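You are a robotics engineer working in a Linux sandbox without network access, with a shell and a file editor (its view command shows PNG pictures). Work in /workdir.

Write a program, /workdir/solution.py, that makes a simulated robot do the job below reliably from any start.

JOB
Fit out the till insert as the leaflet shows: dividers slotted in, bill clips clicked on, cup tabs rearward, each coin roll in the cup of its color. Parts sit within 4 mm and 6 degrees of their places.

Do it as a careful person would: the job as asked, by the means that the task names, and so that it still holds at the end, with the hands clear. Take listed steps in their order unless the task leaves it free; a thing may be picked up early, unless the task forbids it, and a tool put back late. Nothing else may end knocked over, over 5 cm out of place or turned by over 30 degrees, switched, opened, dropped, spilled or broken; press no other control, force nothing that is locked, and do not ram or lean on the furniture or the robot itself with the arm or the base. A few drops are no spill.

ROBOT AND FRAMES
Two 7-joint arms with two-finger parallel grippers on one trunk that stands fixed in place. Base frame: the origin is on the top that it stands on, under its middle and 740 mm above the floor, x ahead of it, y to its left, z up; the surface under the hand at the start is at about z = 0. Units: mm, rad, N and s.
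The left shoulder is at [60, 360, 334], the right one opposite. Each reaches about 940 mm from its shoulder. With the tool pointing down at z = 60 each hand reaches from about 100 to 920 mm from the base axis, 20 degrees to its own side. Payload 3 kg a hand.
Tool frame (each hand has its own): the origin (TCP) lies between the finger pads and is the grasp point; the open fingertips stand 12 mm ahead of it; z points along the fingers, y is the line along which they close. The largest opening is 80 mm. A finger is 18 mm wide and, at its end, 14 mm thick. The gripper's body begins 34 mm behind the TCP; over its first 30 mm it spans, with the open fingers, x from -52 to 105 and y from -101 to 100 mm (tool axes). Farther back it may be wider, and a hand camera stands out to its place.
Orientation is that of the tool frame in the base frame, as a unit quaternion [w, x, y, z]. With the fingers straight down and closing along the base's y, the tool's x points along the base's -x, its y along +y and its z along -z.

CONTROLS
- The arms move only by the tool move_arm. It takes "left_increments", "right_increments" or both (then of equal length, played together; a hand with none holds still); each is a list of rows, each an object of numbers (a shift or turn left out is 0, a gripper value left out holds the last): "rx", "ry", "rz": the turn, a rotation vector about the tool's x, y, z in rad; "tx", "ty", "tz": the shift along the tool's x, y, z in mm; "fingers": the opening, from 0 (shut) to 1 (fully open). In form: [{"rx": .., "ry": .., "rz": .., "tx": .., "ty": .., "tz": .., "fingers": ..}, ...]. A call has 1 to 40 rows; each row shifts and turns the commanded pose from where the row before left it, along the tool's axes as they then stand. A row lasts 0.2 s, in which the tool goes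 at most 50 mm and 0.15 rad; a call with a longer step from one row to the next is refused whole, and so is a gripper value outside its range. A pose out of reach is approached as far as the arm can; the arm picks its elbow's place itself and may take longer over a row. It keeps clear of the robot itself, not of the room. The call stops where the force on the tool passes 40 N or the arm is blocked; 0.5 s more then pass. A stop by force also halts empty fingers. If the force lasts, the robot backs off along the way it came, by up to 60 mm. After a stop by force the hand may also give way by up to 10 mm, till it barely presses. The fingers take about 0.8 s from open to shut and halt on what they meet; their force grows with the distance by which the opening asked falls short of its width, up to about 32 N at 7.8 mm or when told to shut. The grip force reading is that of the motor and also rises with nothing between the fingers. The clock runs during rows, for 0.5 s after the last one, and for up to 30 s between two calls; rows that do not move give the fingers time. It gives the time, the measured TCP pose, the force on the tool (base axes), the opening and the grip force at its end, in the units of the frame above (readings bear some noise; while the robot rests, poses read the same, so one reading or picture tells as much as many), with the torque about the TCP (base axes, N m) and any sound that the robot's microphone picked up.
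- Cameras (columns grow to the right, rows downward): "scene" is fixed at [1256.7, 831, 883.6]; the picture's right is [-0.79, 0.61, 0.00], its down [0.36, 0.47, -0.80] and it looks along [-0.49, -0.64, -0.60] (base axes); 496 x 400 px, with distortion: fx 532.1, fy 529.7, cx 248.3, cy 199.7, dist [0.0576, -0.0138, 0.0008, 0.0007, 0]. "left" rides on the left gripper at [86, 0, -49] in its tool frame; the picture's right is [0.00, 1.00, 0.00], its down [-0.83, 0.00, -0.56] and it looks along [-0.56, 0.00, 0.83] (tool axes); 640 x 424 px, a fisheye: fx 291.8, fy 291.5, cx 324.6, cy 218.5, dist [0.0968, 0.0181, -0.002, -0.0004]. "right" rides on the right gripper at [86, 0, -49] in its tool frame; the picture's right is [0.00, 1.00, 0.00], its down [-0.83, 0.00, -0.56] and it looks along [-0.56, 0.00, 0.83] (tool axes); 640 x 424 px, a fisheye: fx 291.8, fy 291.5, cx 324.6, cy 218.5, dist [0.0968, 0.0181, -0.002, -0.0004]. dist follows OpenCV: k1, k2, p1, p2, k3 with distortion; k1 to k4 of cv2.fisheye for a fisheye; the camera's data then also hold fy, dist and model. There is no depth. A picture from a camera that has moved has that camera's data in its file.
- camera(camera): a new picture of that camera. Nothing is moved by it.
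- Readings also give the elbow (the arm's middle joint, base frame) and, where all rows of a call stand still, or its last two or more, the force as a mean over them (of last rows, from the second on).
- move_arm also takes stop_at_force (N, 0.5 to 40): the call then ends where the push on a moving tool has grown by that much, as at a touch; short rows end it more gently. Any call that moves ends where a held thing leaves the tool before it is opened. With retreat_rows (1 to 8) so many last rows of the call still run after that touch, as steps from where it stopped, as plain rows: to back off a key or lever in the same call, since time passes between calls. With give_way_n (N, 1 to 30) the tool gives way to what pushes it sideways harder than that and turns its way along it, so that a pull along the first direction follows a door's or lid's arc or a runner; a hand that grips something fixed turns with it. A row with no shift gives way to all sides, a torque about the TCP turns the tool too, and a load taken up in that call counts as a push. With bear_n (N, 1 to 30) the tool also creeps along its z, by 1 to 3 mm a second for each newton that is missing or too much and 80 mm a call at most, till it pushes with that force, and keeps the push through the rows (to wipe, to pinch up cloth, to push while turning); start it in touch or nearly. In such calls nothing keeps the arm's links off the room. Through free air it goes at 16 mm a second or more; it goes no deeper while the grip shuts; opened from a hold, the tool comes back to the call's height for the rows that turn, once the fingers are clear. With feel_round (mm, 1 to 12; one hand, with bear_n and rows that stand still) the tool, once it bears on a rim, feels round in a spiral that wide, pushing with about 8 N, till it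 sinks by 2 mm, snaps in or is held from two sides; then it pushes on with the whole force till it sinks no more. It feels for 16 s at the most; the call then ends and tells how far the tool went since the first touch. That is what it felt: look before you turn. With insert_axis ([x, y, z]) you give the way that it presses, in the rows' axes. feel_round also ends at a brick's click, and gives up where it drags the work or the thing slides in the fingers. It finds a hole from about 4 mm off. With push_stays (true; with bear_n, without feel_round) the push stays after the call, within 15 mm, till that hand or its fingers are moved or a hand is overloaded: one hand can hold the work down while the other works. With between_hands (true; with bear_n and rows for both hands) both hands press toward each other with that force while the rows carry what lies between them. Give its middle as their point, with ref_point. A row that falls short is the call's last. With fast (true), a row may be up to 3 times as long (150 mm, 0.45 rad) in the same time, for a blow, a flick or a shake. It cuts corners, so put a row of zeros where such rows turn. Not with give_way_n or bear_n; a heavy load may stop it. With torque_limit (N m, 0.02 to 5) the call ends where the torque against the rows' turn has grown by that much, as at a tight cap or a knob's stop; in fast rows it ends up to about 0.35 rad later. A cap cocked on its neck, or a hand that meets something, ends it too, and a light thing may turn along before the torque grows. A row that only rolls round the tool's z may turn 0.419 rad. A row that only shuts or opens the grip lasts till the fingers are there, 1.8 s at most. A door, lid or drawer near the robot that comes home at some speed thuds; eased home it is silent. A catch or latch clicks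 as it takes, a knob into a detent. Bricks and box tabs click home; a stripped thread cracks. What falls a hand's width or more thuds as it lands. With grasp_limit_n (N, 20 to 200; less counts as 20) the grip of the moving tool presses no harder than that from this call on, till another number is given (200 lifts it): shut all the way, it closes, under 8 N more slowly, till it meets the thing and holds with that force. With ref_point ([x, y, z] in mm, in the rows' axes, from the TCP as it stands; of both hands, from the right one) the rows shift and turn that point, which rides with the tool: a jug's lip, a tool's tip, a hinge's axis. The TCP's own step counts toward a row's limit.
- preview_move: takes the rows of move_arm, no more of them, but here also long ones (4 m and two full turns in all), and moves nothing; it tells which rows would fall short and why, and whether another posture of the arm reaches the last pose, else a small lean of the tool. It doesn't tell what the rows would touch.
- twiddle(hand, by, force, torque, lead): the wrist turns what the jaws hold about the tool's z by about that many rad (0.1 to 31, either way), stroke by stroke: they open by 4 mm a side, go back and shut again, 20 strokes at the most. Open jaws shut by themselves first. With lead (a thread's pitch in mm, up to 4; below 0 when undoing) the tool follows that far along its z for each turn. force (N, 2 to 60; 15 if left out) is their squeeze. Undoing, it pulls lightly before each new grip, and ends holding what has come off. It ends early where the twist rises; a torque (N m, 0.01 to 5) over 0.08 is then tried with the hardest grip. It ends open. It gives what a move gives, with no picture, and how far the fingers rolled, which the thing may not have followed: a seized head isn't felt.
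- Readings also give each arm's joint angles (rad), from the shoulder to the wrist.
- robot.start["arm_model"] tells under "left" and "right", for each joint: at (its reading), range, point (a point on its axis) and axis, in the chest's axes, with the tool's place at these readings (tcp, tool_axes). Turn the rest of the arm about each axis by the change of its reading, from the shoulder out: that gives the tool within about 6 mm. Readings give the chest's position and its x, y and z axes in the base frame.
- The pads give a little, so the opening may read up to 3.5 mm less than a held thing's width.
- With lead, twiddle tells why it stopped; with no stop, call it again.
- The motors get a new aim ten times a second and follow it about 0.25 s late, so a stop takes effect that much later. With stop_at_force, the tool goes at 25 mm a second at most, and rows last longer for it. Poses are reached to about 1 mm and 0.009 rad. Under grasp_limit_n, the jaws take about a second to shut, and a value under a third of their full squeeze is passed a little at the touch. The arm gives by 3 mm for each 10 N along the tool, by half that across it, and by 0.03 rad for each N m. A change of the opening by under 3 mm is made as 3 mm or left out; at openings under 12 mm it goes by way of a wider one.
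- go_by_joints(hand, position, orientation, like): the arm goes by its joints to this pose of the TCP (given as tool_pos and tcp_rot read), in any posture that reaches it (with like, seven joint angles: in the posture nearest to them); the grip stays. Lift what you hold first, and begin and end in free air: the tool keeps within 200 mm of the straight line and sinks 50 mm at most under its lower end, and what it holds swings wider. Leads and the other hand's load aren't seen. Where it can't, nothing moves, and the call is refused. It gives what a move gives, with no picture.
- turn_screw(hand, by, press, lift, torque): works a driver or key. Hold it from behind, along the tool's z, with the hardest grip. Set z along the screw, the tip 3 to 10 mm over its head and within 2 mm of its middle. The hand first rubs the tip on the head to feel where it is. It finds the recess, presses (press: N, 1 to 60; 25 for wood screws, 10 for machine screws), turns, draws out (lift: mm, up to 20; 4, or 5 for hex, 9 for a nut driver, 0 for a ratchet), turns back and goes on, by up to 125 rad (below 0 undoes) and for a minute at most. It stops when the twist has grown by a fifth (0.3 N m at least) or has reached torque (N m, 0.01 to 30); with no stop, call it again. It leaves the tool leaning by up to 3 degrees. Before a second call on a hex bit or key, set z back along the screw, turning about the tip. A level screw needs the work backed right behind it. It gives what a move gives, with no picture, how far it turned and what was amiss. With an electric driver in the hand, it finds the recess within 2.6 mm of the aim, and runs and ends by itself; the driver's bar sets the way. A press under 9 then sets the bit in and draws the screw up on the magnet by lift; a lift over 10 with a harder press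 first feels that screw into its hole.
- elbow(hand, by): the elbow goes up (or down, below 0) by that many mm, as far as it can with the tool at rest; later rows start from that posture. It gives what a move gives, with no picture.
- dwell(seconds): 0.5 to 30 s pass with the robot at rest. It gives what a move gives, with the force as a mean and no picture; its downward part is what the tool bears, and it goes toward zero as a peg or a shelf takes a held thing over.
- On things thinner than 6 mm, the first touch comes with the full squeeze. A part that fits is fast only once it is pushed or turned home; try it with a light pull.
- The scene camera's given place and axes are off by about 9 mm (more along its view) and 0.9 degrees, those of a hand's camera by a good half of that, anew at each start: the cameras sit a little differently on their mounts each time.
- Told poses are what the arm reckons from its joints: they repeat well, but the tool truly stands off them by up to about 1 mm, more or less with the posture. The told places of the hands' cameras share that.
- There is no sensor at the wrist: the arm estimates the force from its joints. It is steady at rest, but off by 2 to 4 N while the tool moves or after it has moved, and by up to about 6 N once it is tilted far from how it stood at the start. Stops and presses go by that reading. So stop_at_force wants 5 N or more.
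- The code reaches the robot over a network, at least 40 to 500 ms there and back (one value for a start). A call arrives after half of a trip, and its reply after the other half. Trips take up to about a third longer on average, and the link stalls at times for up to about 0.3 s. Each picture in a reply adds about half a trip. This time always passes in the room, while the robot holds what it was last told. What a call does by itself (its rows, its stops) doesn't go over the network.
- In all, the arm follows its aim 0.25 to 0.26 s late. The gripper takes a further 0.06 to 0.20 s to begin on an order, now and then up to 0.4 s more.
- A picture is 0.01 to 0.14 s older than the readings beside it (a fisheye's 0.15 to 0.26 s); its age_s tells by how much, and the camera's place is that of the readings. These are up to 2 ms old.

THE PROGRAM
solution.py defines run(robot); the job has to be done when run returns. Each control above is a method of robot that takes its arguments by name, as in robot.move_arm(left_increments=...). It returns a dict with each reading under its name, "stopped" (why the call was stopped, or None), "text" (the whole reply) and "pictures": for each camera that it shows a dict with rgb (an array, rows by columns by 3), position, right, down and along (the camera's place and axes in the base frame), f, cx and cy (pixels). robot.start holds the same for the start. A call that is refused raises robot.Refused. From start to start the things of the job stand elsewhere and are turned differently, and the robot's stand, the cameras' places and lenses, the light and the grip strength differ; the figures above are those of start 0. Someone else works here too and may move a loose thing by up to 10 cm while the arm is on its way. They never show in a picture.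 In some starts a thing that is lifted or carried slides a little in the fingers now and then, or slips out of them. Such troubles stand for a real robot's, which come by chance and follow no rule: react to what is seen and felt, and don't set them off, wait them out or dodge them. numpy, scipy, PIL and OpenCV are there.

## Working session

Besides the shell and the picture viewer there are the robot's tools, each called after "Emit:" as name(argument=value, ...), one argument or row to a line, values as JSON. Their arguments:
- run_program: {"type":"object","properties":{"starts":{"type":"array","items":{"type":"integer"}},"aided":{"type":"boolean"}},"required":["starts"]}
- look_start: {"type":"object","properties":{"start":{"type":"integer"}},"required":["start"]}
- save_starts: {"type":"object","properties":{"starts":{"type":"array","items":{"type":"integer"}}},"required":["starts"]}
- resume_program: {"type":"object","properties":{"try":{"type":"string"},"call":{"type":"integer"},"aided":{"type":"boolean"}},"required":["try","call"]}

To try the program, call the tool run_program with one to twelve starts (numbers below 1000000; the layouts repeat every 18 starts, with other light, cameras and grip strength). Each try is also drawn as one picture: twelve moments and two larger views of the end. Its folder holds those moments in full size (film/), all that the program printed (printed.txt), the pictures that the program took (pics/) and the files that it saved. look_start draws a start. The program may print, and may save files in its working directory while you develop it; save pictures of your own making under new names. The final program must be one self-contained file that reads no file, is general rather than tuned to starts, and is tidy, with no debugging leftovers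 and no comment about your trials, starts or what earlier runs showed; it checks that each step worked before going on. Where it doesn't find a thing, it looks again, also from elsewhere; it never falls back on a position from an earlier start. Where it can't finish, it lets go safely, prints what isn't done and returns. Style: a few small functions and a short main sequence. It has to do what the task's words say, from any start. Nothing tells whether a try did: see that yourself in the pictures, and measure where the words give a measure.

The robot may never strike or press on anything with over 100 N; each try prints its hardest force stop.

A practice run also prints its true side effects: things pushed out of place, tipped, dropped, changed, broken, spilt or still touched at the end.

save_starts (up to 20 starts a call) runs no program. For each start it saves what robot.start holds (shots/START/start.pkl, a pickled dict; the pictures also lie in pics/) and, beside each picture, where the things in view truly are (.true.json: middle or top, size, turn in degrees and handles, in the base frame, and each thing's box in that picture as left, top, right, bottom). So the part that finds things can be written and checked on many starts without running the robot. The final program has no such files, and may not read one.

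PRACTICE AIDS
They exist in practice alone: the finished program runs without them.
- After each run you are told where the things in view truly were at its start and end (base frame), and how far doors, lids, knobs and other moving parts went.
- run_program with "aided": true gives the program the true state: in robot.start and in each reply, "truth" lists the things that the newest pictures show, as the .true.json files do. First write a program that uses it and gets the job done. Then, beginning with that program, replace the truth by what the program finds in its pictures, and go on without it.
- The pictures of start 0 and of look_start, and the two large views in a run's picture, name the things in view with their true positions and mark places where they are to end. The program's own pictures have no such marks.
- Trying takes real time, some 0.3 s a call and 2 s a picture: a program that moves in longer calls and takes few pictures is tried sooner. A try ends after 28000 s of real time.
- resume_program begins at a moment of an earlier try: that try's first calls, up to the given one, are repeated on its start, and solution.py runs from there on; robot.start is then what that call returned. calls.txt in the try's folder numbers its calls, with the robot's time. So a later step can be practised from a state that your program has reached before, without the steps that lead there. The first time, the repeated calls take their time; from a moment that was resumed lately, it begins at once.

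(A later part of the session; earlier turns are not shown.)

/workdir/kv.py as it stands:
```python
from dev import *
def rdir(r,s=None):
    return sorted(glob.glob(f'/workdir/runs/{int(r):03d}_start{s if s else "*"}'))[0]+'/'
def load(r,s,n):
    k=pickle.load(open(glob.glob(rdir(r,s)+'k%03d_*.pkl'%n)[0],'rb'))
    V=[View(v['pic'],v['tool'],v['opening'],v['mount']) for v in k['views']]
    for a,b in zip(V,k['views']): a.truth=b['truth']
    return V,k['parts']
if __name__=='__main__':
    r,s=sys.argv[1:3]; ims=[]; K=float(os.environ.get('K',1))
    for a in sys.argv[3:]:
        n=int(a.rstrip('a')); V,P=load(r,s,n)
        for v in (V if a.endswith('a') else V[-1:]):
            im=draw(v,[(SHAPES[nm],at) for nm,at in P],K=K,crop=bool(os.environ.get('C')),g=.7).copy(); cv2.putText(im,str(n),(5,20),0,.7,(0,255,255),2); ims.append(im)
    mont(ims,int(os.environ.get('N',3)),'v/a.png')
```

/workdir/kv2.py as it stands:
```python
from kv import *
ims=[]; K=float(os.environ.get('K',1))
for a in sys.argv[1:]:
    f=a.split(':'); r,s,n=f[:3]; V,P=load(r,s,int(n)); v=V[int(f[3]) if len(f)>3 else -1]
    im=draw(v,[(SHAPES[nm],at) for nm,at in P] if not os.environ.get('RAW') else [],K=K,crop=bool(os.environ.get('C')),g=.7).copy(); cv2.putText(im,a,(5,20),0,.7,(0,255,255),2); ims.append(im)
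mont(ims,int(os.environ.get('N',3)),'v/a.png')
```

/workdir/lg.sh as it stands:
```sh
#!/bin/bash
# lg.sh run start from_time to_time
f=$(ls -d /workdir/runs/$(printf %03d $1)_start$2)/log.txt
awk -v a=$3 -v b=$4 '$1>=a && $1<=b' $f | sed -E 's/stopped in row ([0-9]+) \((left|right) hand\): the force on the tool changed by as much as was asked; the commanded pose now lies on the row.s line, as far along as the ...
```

```bash
cd /workdir && ./lg.sh 9 31 160 275 | grep -v "refit\|grasp"; ./lg.sh 9 31 380 560 | grep -v "refit\|grasp\|closed\|TOUCH"
```

```text
 162 c85 truth till insert [525.0, -48.0, 22.0] 90.00 0
 162 c85 truth long divider [568.0, -48.0, 37.0] 90.00 8
 162 c85 placed long divider 0.55 [0.0 -0.3 -0.1 0.1 -0.4 0.2] #7
 177 c97 closed short divider 3.50 [-0.5 -0.4 -0.3 -0.2 0.1 -0.1] [0.4 0.6 0.4]
 186 c101 truth short divider [488.0, -88.0, 76.0] 0.00 0
 186 c101 in hand short divider 0.71 [3.2 -0.3 -0.4 0.0 -0.7 -0.0] w 3.40 #10
 186 c101 insert 0.80 [0.1 1.5 0.0 0.0 -0.0 0.2] #11
 192 c105 dip True [0.1 2.2 -0.9] 32.13
 193 c106 slide True [-3.9 1.8 0.1] [-1.0 0.5 -0.1 -0.1 0.2 -0.0]
 194 c107 level True [-3.5 3.2 4.0] 24.89
 196 c108 .. move_arm TOUCH r7 TOUCH r7
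 196 c108 down False [-0.3 0.0 1.8] 12.28
 200 c112 truth short divider [485.0, -87.0, 35.0] 0.00 10
 200 c112 placed short divider 0.55 [-0.2 0.3 -0.1 0.2 -0.2 0.4] #12
 218 c124 closed short divider 3.40 [0.5 0.4 -0.3 0.2 -0.1 0.1] [-0.4 0.4 -0.9]
 224 c128 truth short divider [484.0, -9.0, 77.0] -180.00 1
 224 c128 in hand short divider 0.63 [-0.0 0.4 -0.2 -0.0 -0.8 0.1] w 3.40 #15
 224 c128 insert 0.59 [0.7 0.4 0.3 -0.0 -0.0 0.0] #16
 229 c132 dip True [-2.5 0.5 0.0] 32.02
 230 c133 slide True [1.2 0.8 -1.3] [-1.1 0.0 0.4 -0.2 -0.0 -0.1]
 231 c134 level True [3.2 0.9 -0.9] 24.49
 233 c135 down True [4.5 0.2 6.9] -0.81
 237 c139 truth till insert [527.0, -48.0, 22.0] 90.00 0
 237 c139 truth long divider [573.0, -48.0, 37.0] 88.00 8
 237 c139 truth short divider [486.0, -10.0, 22.0] -180.00 0
 237 c139 truth short divider [489.0, -87.0, 34.0] 0.00 9
 237 c139 placed short divider 0.72 [-1.6 0.5 -0.1 0.5 -0.1 0.0] #17
 255 c151 closed clip 19.50 [0.2 0.6 -0.3 -0.0 -0.0 0.4] [-0.3 -0.1 1.0]
 262 c155 truth bill clip [441.0, -126.0, 54.0] 91.00 1
 262 c155 in hand clip 0.72 [-1.5 -0.2 -0.3 0.1 -0.2 -0.3] w 19.50 #20
 262 c155 insert 0.70 [1.1 -0.8 0.0 0.0 -0.0 -0.1] #21
 267 c159 .. move_arm TOUCH r6 TOUCH r6
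 267 c159 press False [-0.5 1.0 0.9] 6.27
 271 c163 truth bill clip [441.0, -125.0, 29.0] 91.00 2
 271 c163 placed clip 0.54 [-0.1 0.4 0.2 0.0 0.0 1.0] #22

 388 c236 truth bill clip [443.0, 29.0, 54.0] 89.00 2
 388 c236 in hand clip 0.74 [-1.4 -0.1 0.2 -0.1 -0.5 0.1] w 19.60 #34
 388 c236 insert 0.57 [-2.8 0.9 0.0 -0.0 -0.0 0.4] #35
 393 c240 press False [-2.4 -0.6 1.5] 5.57
 396 c244 truth bill clip [440.0, 29.0, 29.0] 90.00 2
 396 c244 placed clip 0.59 [-0.7 -0.0 0.2 0.1 0.1 0.5] #36
 407 c251 TROUBLE the blue cup is not where it was
 419 c262 survey blue cup (0.69 <607.6 -333.0 3.3 | -106.8 -0.3 -0.2>) (0.16 <463.8 -425.6 3.4 | 2.6 -0.1 0.3>) #39
 442 c278 truth nickel cup [621.0, -136.0, 94.0] 90.00 0
 442 c278 in hand blue cup 0.73 [-0.7 0.1 -0.2 0.0 0.0 -0.2] w 4.40 #42
 442 c278 insert 0.59 [-0.9 -0.5 0.0 -0.0 0.0 0.2] #43
 448 c282 down False [-0.7 0.0 1.8] 1.68
 452 c286 truth nickel cup [622.0, -135.0, 31.0] 90.00 0
 452 c286 placed blue cup 0.62 [-0.1 -0.8 -0.1 -0.3 -0.0 0.5] #44
 473 c302 truth dime cup [620.0, -76.0, 91.0] 91.00 0
 473 c302 in hand green cup 0.76 [-0.4 0.0 0.3 0.1 -0.0 -0.2] w 4.40 #47
 473 c302 insert 0.64 [0.7 -0.7 0.1 -0.0 0.0 0.0] #48
 478 c306 down False [-0.9 0.3 0.8] 19.37
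 482 c310 truth dime cup [621.0, -77.0, 31.0] 90.00 0
 482 c310 placed green cup 0.70 [-0.8 -0.5 -0.3 -0.2 -0.0 -0.1] #49
 503 c326 truth quarter cup [620.0, -19.0, 92.0] 90.00 0
 503 c326 in hand orange cup 0.74 [-0.3 -0.0 0.3 0.2 -0.3 -0.2] w 4.40 #52
 503 c326 insert 0.55 [0.6 0.1 0.1 0.0 0.0 -0.1] #53
 509 c330 down False [-1.4 1.1 0.1] 17.54
 513 c334 truth quarter cup [621.0, -20.0, 31.0] 90.00 0
 513 c334 placed orange cup 0.71 [-1.3 -0.9 -0.2 -0.0 0.0 -0.3] #54
 534 c350 truth dollar cup [622.0, 38.0, 94.0] 90.00 1
 534 c350 in hand grey cup 0.77 [-0.2 0.5 0.5 0.0 -0.5 -0.2] w 4.40 #57
 534 c350 insert 0.58 [0.1 0.3 0.1 0.0 0.0 0.1] #58
 538 c354 down False [-2.1 0.7 0.9] 35.33
 542 c358 truth long divider [573.0, -47.0, 22.0] 88.00 0
 542 c358 truth short divider [488.0, -86.0, 22.0] 0.00 0
 542 c358 truth dollar cup [616.0, 40.0, 49.0] 89.00 33
 542 c358 placed grey cup 0.31 [2.2 -2.6 -0.1 0.1 0.2 -0.6] #59
```

```bash
cd /workdir
./lg.sh 9 31 130 160 | grep -v "grasp"; grep -h "did not\|short\b.*row\|reach" runs/009_start35/log.txt runs/009_start24/log.txt | cut -c1-330 | head -5; grep "^ 267\|^ 393" runs/009_start31/log.txt | cut -c1-60,200-260 | grep -i "heard\|press"; N=2 python3 kv2.py 9:24:11 9:24:12 9:31:6 9:31:7
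```

```text
 133 c62 refit long divider 0.63 [-0.3 -0.7 0.1 -0.2 -0.0 -0.0] #3
 135 c65 refit long divider 0.63 [0.0 0.1 0.1 0.0 0.0 0.0] #4
 142 c70 closed long divider 3.40 [0.5 -0.6 0.4 0.2 -0.0 -0.0] [-1.1 1.3 -1.2]
 149 c74 truth long divider [569.0, -51.0, 78.0] 90.00 0
 149 c74 in hand long divider 0.64 [-1.6 1.2 1.3 0.1 -0.6 0.2] w 3.40 #5
 149 c74 insert 0.83 [0.1 0.3 -0.1 -0.0 -0.0 -0.0] #6
 154 c78 dip True [-0.4 0.3 -0.1] 31.26
 155 c79 slide True [-0.2 -3.6 1.3] [-1.8 -0.2 -1.3 -0.1 -0.1 0.0]
 156 c80 level True [1.8 -5.8 2.3] 25.51
 158 c81 .. move_arm TOUCH r7 TOUCH r7
 158 c81 down False [1.1 0.4 0.8] 12.93
 648 c356       .. move_arm None right hand out of reach, approached as far as the arm can: row 14 (row 14: joint 1 at its end (1 is at the shoulder); short by 27.0 mm and 0.105 rad)
 648 c356 TROUBLE the right hand did not get where it should
 827 c466       .. move_arm None right hand out of reach, approached as far as the arm can: row 11 (row 11: joint 1 at its end (1 is at the shoulder); short by 18.0 mm and 0.0 rad) / stops so far: 3, the hardest at 46 N
 827 c466 TROUBLE the right hand did not get where it should
 629 c405       .. move_arm None right hand out of reach, approached as far as the arm can: row 17 (row 17: joint 1 at its end (1 is at the shoulder); short by 14.0 mm and 0.07 rad)
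 267 c159 press False [-0.5 1.0 0.9] 6.27 time: 267.2 / left.01, 0.05] / left_grip_width: 19.5 / left_grip_force: 2
 393 c240 press False [-2.4 -0.6 1.5] 5.57 time: 392.7 / lef, 0.23, -0.01] / left_grip_width: 20.1 / left_grip_force
```

View /workdir/v/a.png

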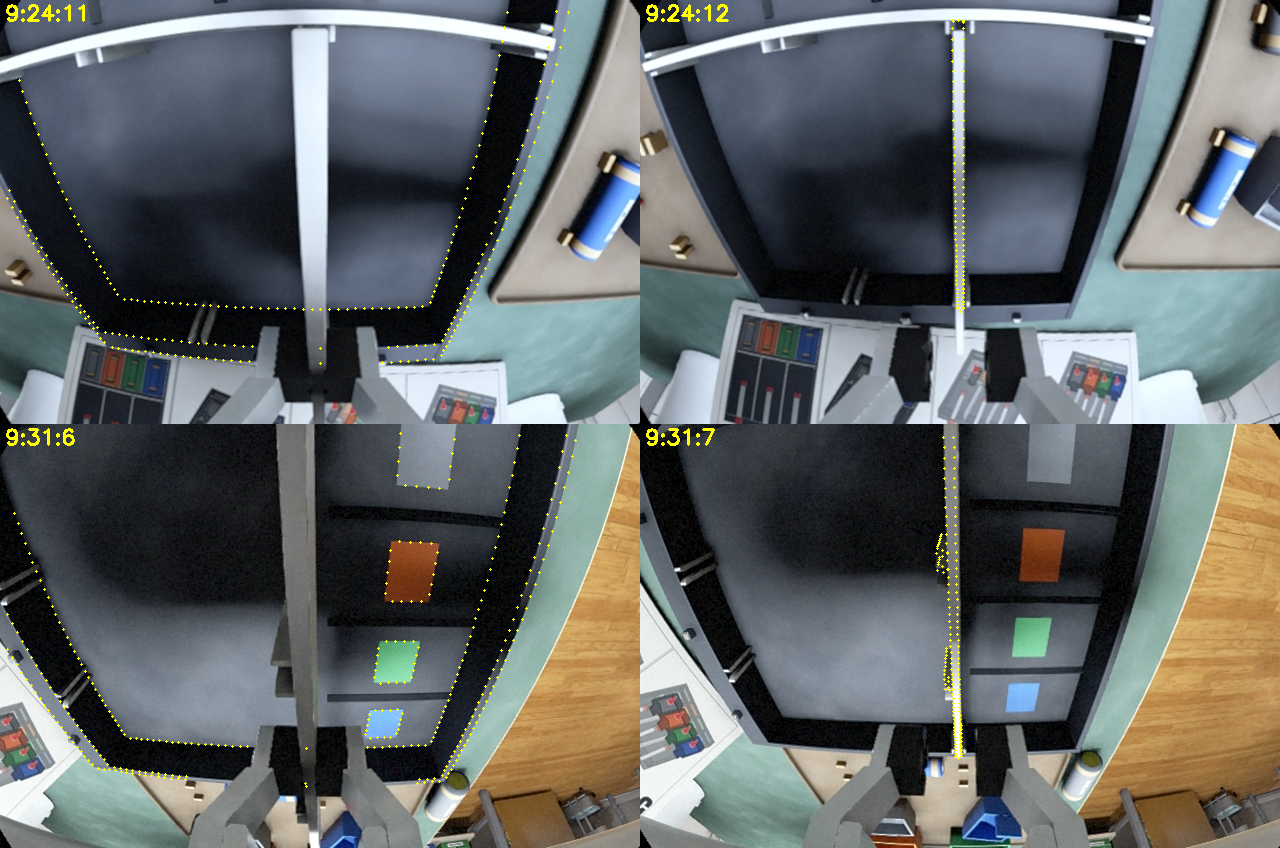

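```bash
cd /workdir && for s in 24 31 35; do ./lg.sh 9 $s 0 2000 | grep -B1 " press " | cut -c1-90 | grep -v "^--"; done; grep "truth bill clip" runs/009_start24/log.txt | sed -n '4,14p' | cut -c1-80; python3 kv2.py 9:24:19 9:24:20 9:24:21 9:31:20 9:31:21 9:31:22
```

```text
 353 c214 .. move_arm TOUCH r7 heard: snap / TOUCH r7
 353 c214 press False [-1.5 -2.4 2.1] 0.51
 416 c259 .. move_arm TOUCH r5 TOUCH r5
 416 c259 press False [0.4 -0.8 2.1] 7.28
 504 c315 .. move_arm TOUCH r6 TOUCH r6
 504 c315 press False [-2.0 -0.4 1.0] 7.87
 267 c159 .. move_arm TOUCH r6 TOUCH r6
 267 c159 press False [-0.5 1.0 0.9] 6.27
 299 c183 .. move_arm TOUCH r6 TOUCH r6
 299 c183 press False [1.8 0.4 -1.6] 5.08
 393 c240 .. move_arm TOUCH r6 TOUCH r6
 393 c240 press False [-2.4 -0.6 1.5] 5.57
 302 c159 .. move_arm TOUCH r7 heard: snap / TOUCH r7
 302 c159 press False [-1.5 3.3 3.3] 0.38
 421 c227 .. move_arm TOUCH r7 heard: snap / TOUCH r7
 421 c227 press False [0.1 -1.4 4.8] 1.17
 256 c155       truth bill clip [563.0, 17.0, 144.0] 117.00 51
 277 c167       truth bill clip [561.0, 13.0, 48.0] 3.00 90
 312 c189       truth bill clip [558.0, 27.0, 154.0] -89.00 45
 348 c210       truth bill clip [386.0, -65.0, 51.0] 92.00 0
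 357 c218       truth bill clip [388.0, -68.0, 29.0] 93.00 0
 380 c234       truth bill clip [557.0, 3.0, 154.0] -88.00 45
 411 c255       truth bill clip [383.0, 11.0, 57.0] 93.00 1
 419 c263       truth bill clip [383.0, 9.0, 29.0] 93.00 2
 467 c290       truth bill clip [563.0, 26.0, 156.0] 90.00 45
 499 c311       truth bill clip [377.0, 87.0, 55.0] 92.00 2
 507 c319       truth bill clip [373.0, 87.0, 32.0] 93.00 5
```

View /workdir/v/a.png

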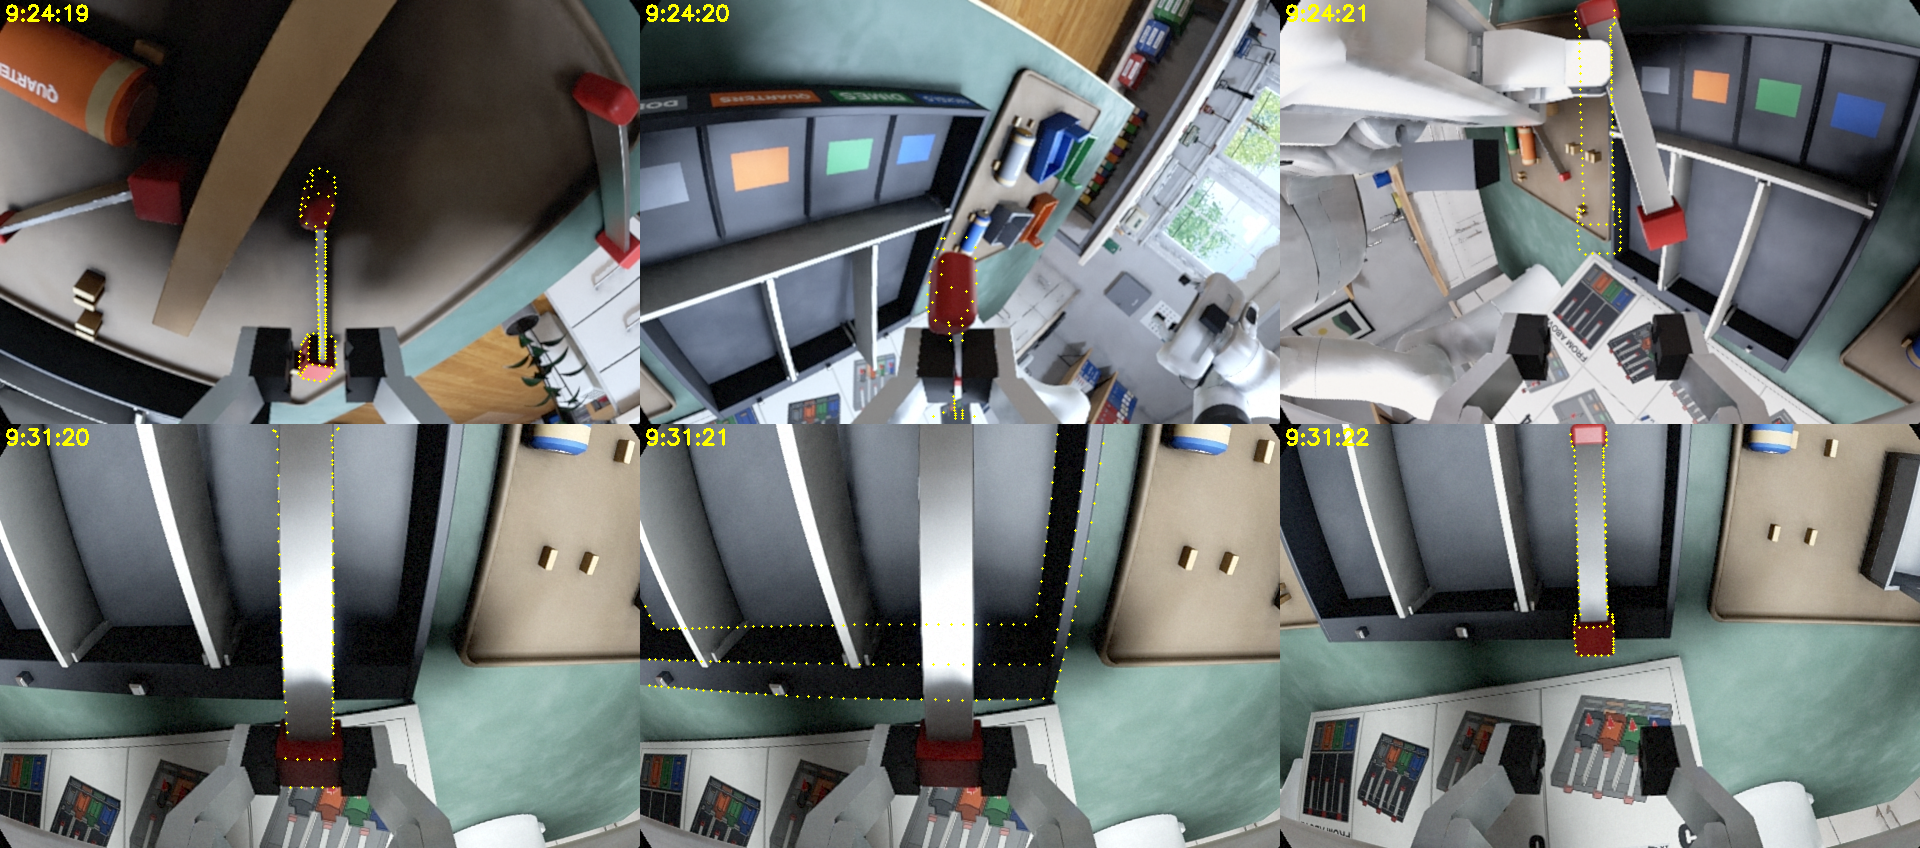

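```bash
cd /workdir; ls; wc -l src/*.py dbg.py; cat src/a_geom.py src/b_shapes.py
```

```text
__pycache__
ba.py
base.py
bev.py
build.sh
cam.py
data.py
dbg.py
det2.txt
dev.py
e1.py
e2.py
e3.py
fitlib.py
fixL4.npy
fixL4b.npy
fixR4.npy
kv.py
kv2.py
lg.sh
m_ins.py
m_parts.py
mont.py
mounts.pkl
pics
runs
shots
show.py
solution.py
src
start0
sumdet.py
t_cal.py
t_col.py
t_det.py
t_m.py
t_v.py
v
x1.py
   64 src/a_geom.py
  165 src/b_shapes.py
  167 src/c_view.py
  126 src/d_find.py
  113 src/e_arm.py
  307 src/f_job.py
   44 dbg.py
  986 total
"""Fit out the till insert: long divider, short dividers, bill clips, coin cups, coin rolls.

Parts are found by matching their known shapes to the hand cameras' pictures. Poses are 4x4
matrices in the base frame; lengths are in mm and angles in degrees unless said otherwise.
"""
import functools
import itertools

import cv2
import numpy as np
from scipy import fft
from scipy.spatial.transform import Rotation

inv, norm = np.linalg.inv, np.linalg.norm


class Trouble(Exception):
    """A step did not work."""


# ---------------------------------------------------------------- poses

def pose(x=0.0, y=0.0, z=0.0, yaw=0.0, pitch=0.0, roll=0.0):
    T = np.eye(4)
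    T[:3, :3] = Rotation.from_euler("ZYX", [yaw, pitch, roll], degrees=True).as_matrix()
    T[:3, 3] = x, y, z
    return T


def nudge(step):
    """The pose made of a shift (mm) and a rotation vector (degrees)."""
    T = pose(*step[:3])
    T[:3, :3] = Rotation.from_rotvec(step[3:], degrees=True).as_matrix()
    return T


def step_between(A, B):
    """The nudge, in A's axes, that leads from A to B."""
    D = inv(A) @ B
    return np.r_[D[:3, 3], Rotation.from_matrix(D[:3, :3]).as_rotvec(degrees=True)]


def apart(A, B):
    """Distance and angle between two poses."""
    step = step_between(A, B)
    return norm(step[:3]), norm(step[3:])


def place(T, points):
    return np.asarray(points, float) @ T[:3, :3].T + T[:3, 3]


def raised(T, height):
    return pose(z=height) @ T


def heading(T):
    return np.degrees(np.arctan2(T[1, 0], T[0, 0]))


def unit(v):
    return v / (norm(v, axis=-1, keepdims=True) + 1e-12)


# ---------------------------------------------------------------- shapes

def box(x0, x1, y0, y1, z0, z1, frame=np.eye(4)):
    """A solid block, as the pose of its middle and its half sizes."""
    low, high = np.array([x0, y0, z0], float), np.array([x1, y1, z1], float)
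    return frame @ pose(*(low + high) / 2), abs(high - low) / 2


def box_lines(block, bottom=True):
    T, half = block
    corners = [np.array(c) for c in itertools.product((-1, 1), repeat=3)]
    return [place(T, [a * half, b * half]) for a, b in itertools.combinations(corners, 2)
            if (a != b).sum() == 1 and (bottom or a[2] + b[2] >= 0)]


def rectangle(x0, x1, y0, y1, z):
    ring = [(x0, y0, z), (x1, y0, z), (x1, y1, z), (x0, y1, z)]
    return [np.array([ring[i - 1], ring[i]], float) for i in range(4)]


def dots(lines, spacing):
    """Points along the lines, and the direction of the line at each."""
    points, ways = [], []
    for a, b in lines:
        count = max(1, round((norm(b - a) - 2) / spacing))
        points += [a + (b - a) * (i + 0.75) / (count + 0.5) for i in range(count)]
        ways += [unit(b - a)] * count
    return np.array(points), np.array(ways)


def hidden(points, eye, blocks):
    """Which points have one of the blocks between them and the eye."""
    covered = np.zeros(len(points), bool)
    for T, half in blocks:
        start, way = (points - T[:3, 3]) @ T[:3, :3], (eye - points) @ T[:3, :3] + 1e-9
        a, b = (0.2 - half - start) / way, (half - 0.2 - start) / way
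        enter, leave = np.minimum(a, b).max(1), np.maximum(a, b).min(1)
        covered |= (leave > np.maximum(enter, 0)) & (enter < 1)
    return covered


def gap(points, blocks):
    """The least distance from any of the points to any of the blocks; below 0 inside one."""
    least = np.inf
    for T, half in blocks:
        out = abs((points - T[:3, 3]) @ T[:3, :3]) - half
        least = min(least, (norm(np.maximum(out, 0), axis=1) + np.minimum(out.max(1), 0)).min())
    return least


def lattice(xs, ys, zs):
    return np.stack(np.meshgrid(xs, ys, zs, indexing="ij"), -1).reshape(-1, 3).astype(float)


class Shape:
    """A part made of blocks, with the lines that show on it and the points where it has a known colour."""
    cue = "light"

    def __init__(self, blocks, lines, spacing, paint):
        self.blocks, self.paint = blocks, paint
        self.points, self.ways = dots(lines, spacing)
        self.size = norm(self.points[:, :2], axis=1).max()

    def outline(self, eye):
        seen = ~hidden(self.points, eye, self.blocks)
        return self.points[seen], self.ways[seen]


class RollShape:
    """A coin roll along x, with a paper band near each end. Being round, it is outlined by tint, not by shade."""
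    cue, size = "tint", 33

    def __init__(self, colour):
        self.radius = r = DIAMETERS[colour] / 2
        self.blocks = [box(-33, 33, -r, r, -r, r)]
        self.paint = [(colour, lattice((-16, -8, 0, 8, 16), (-0.6 * r, 0.6 * r), [0.5 * r]))]
        self.paint += [("tan", lattice((-26, 26), (-0.3 * r, 0, 0.3 * r), [r]))]

    def outline(self, eye):
        r, facing = self.radius, np.arctan2(eye[2], eye[1])
        reach = np.arccos(min(r / norm(eye[1:]), 1))
        sides = [np.array([[x, r * np.cos(a), r * np.sin(a)] for x in (-22, 22)])
                 for a in (facing - reach, facing + reach)]
        turn = facing + reach * np.linspace(-0.75, 0.75, 7)
        rings = [np.c_[np.full(7, x), r * np.cos(turn), r * np.sin(turn)] for x in (-29.3, -22.3, 22.3, 29.3)]
        return dots(sides + [ring[i:i + 2] for ring in rings for i in range(6)], 2.5)


# Insert: origin on the table under its middle, x toward the cups.
WALL_TOP, FLOOR, INSIDE = 36.0, 5.0, 116.0
LEDGE_X, SLOT_X, CUP_X, STUD_X, FRONT_X = -123.7, 44.2, 95.0, -133.7, 138.5
SLOT_YS, STUD_YS = (-38.67, 38.67), (-77.33, 0.0, 77.33)
CUP_YS = {"blue": -87.0, "green": -29.0, "orange": 29.0, "grey": 87.0}
DIAMETERS = {"blue": 22.0, "green": 19.0, "orange": 25.0, "grey": 27.0}
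# Clip: origin in the middle of its head, x toward its foot; the strip slopes down.
STRIP, FOOT = pose(9, 0, 0, pitch=20.1), pose(98.4, 0, -33.8)


def insert_shape():
    walls = [box(-143.5, LEDGE_X, -121, 121, 0, WALL_TOP), box(FRONT_X, 143.5, -121, 121, 0, WALL_TOP)]
    walls += [box(-143.5, 143.5, s * INSIDE, s * 121, 0, WALL_TOP) for s in (-1, 1)]
    lines = rectangle(-143.5, 143.5, -121, 121, WALL_TOP)
    for z in (FLOOR, WALL_TOP):
        lines += rectangle(LEDGE_X, FRONT_X, -INSIDE, INSIDE, z)
    for y in CUP_YS.values():
        lines += rectangle(CUP_X - 12, CUP_X + 12, y - 16, y + 16, FLOOR + 0.2)
    patch = lattice((-6, 0, 6), (-9, 0, 9), [FLOOR])
    return Shape(walls, lines, 6, [(c, patch + (CUP_X, y, 0)) for c, y in CUP_YS.items()])


def divider_shape(length, rib_places=()):
    """Along x, origin under its middle; the ribs are on its +y face."""
    plate = box(-length / 2, length / 2, -2, 2, 0, 36)
    ribs = [box(x + s * 2.5, x + s * 5.6, 2, 7, 0, 33) for x in rib_places for s in (-1, 1)]
    ends = [line for line in box_lines(plate, False) if line[0, 0] == line[1, 0]]
    lines = box_lines(plate, False) + 2 * ends + sum((box_lines(rib, False) for rib in ribs), [])
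    top, end = lattice(np.linspace(-0.48, 0.48, 24) * length, [0], [36]), lattice((5, 8, 11, 14), [0], [0])
    paint = [("bright", top), ("bright", top[:4]), ("bright", top[-4:])]
    paint += [("dim", s * end + (s * length / 2, 0, 36)) for s in (-1, 1)]
    return Shape([plate] + ribs, lines, 4, paint)


def clip_shape():
    head, foot = box(-8.8, 8.8, -9.9, 9.9, -7.8, 7.8), box(-5.9, 5.9, -8.7, 8.7, -3.9, 3.9, FOOT)
    strip = box(0, 88.8, -7, 7, -1.5, 1.5, STRIP)
    along = [line for line in box_lines(strip) if norm(line[1] - line[0]) > 50]
    paint = [("red", lattice((-5, 4), (-6, 6), (-4, 4))), ("red", place(FOOT, lattice([1], (-5, -2, 2, 5), [0])))]
    return Shape([head, foot, strip], 2 * box_lines(head) + box_lines(foot) + along, 3.5, paint)


def cup_shape(colour):
    """Origin under its middle, tab at -x."""
    tab = box(-42, -37, -14.6, 14.6, 30, 54)
    walls = [box(-42, 42, s * 25, s * 28, 8, 30) for s in (-1, 1)]
    walls += [box(s * 39, s * 42, -28, 28, 8, 30) for s in (-1, 1)]
    lines = rectangle(-42, 42, -28, 28, 30) + rectangle(-39, 39, -25, 25, 30) + 2 * box_lines(tab, False)
    lines += [np.array([[-39, y, 15.2], [39, y, 15.2]]) for y in (-25, 25)]
    return Shape(walls + [tab], lines, 4, [(colour, lattice(range(-30, 31, 15), (-21, -14, 14, 21), [26]))])


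def rail_shape():
    """The wooden bar that the clips rest on."""
    bar = box(-78, 78, -8, 8, 0, 31)
    return Shape([bar], box_lines(bar, False), 5, [(colour, lattice(range(-70, 71, 10), (-5, 5), [31])) for colour in ("tan", "bright")])


SHAPES = {"insert": insert_shape(), "long divider": divider_shape(231, SLOT_YS),
          "short divider": divider_shape(165), "clip": clip_shape(), "rail": rail_shape()}
SHAPES.update({f"{colour} cup": cup_shape(colour) for colour in CUP_YS})
SHAPES.update({f"{colour} roll": RollShape(colour) for colour in CUP_YS})


class Part:
    """A thing, where it is believed to be, and how well the pictures bore that out."""

    def __init__(self, name, at, score=0.0):
        self.name, self.at, self.score = name, at, score
        self.kind, self.shape = name.split()[-1], SHAPES[name]
        if self.kind == "roll":
            self.at = pose(*at[:3, 3], heading(at), -np.degrees(np.arcsin(at[2, 0])))

    def blocks(self):
        return [(self.at @ T, half) for T, half in self.shape.blocks]
```

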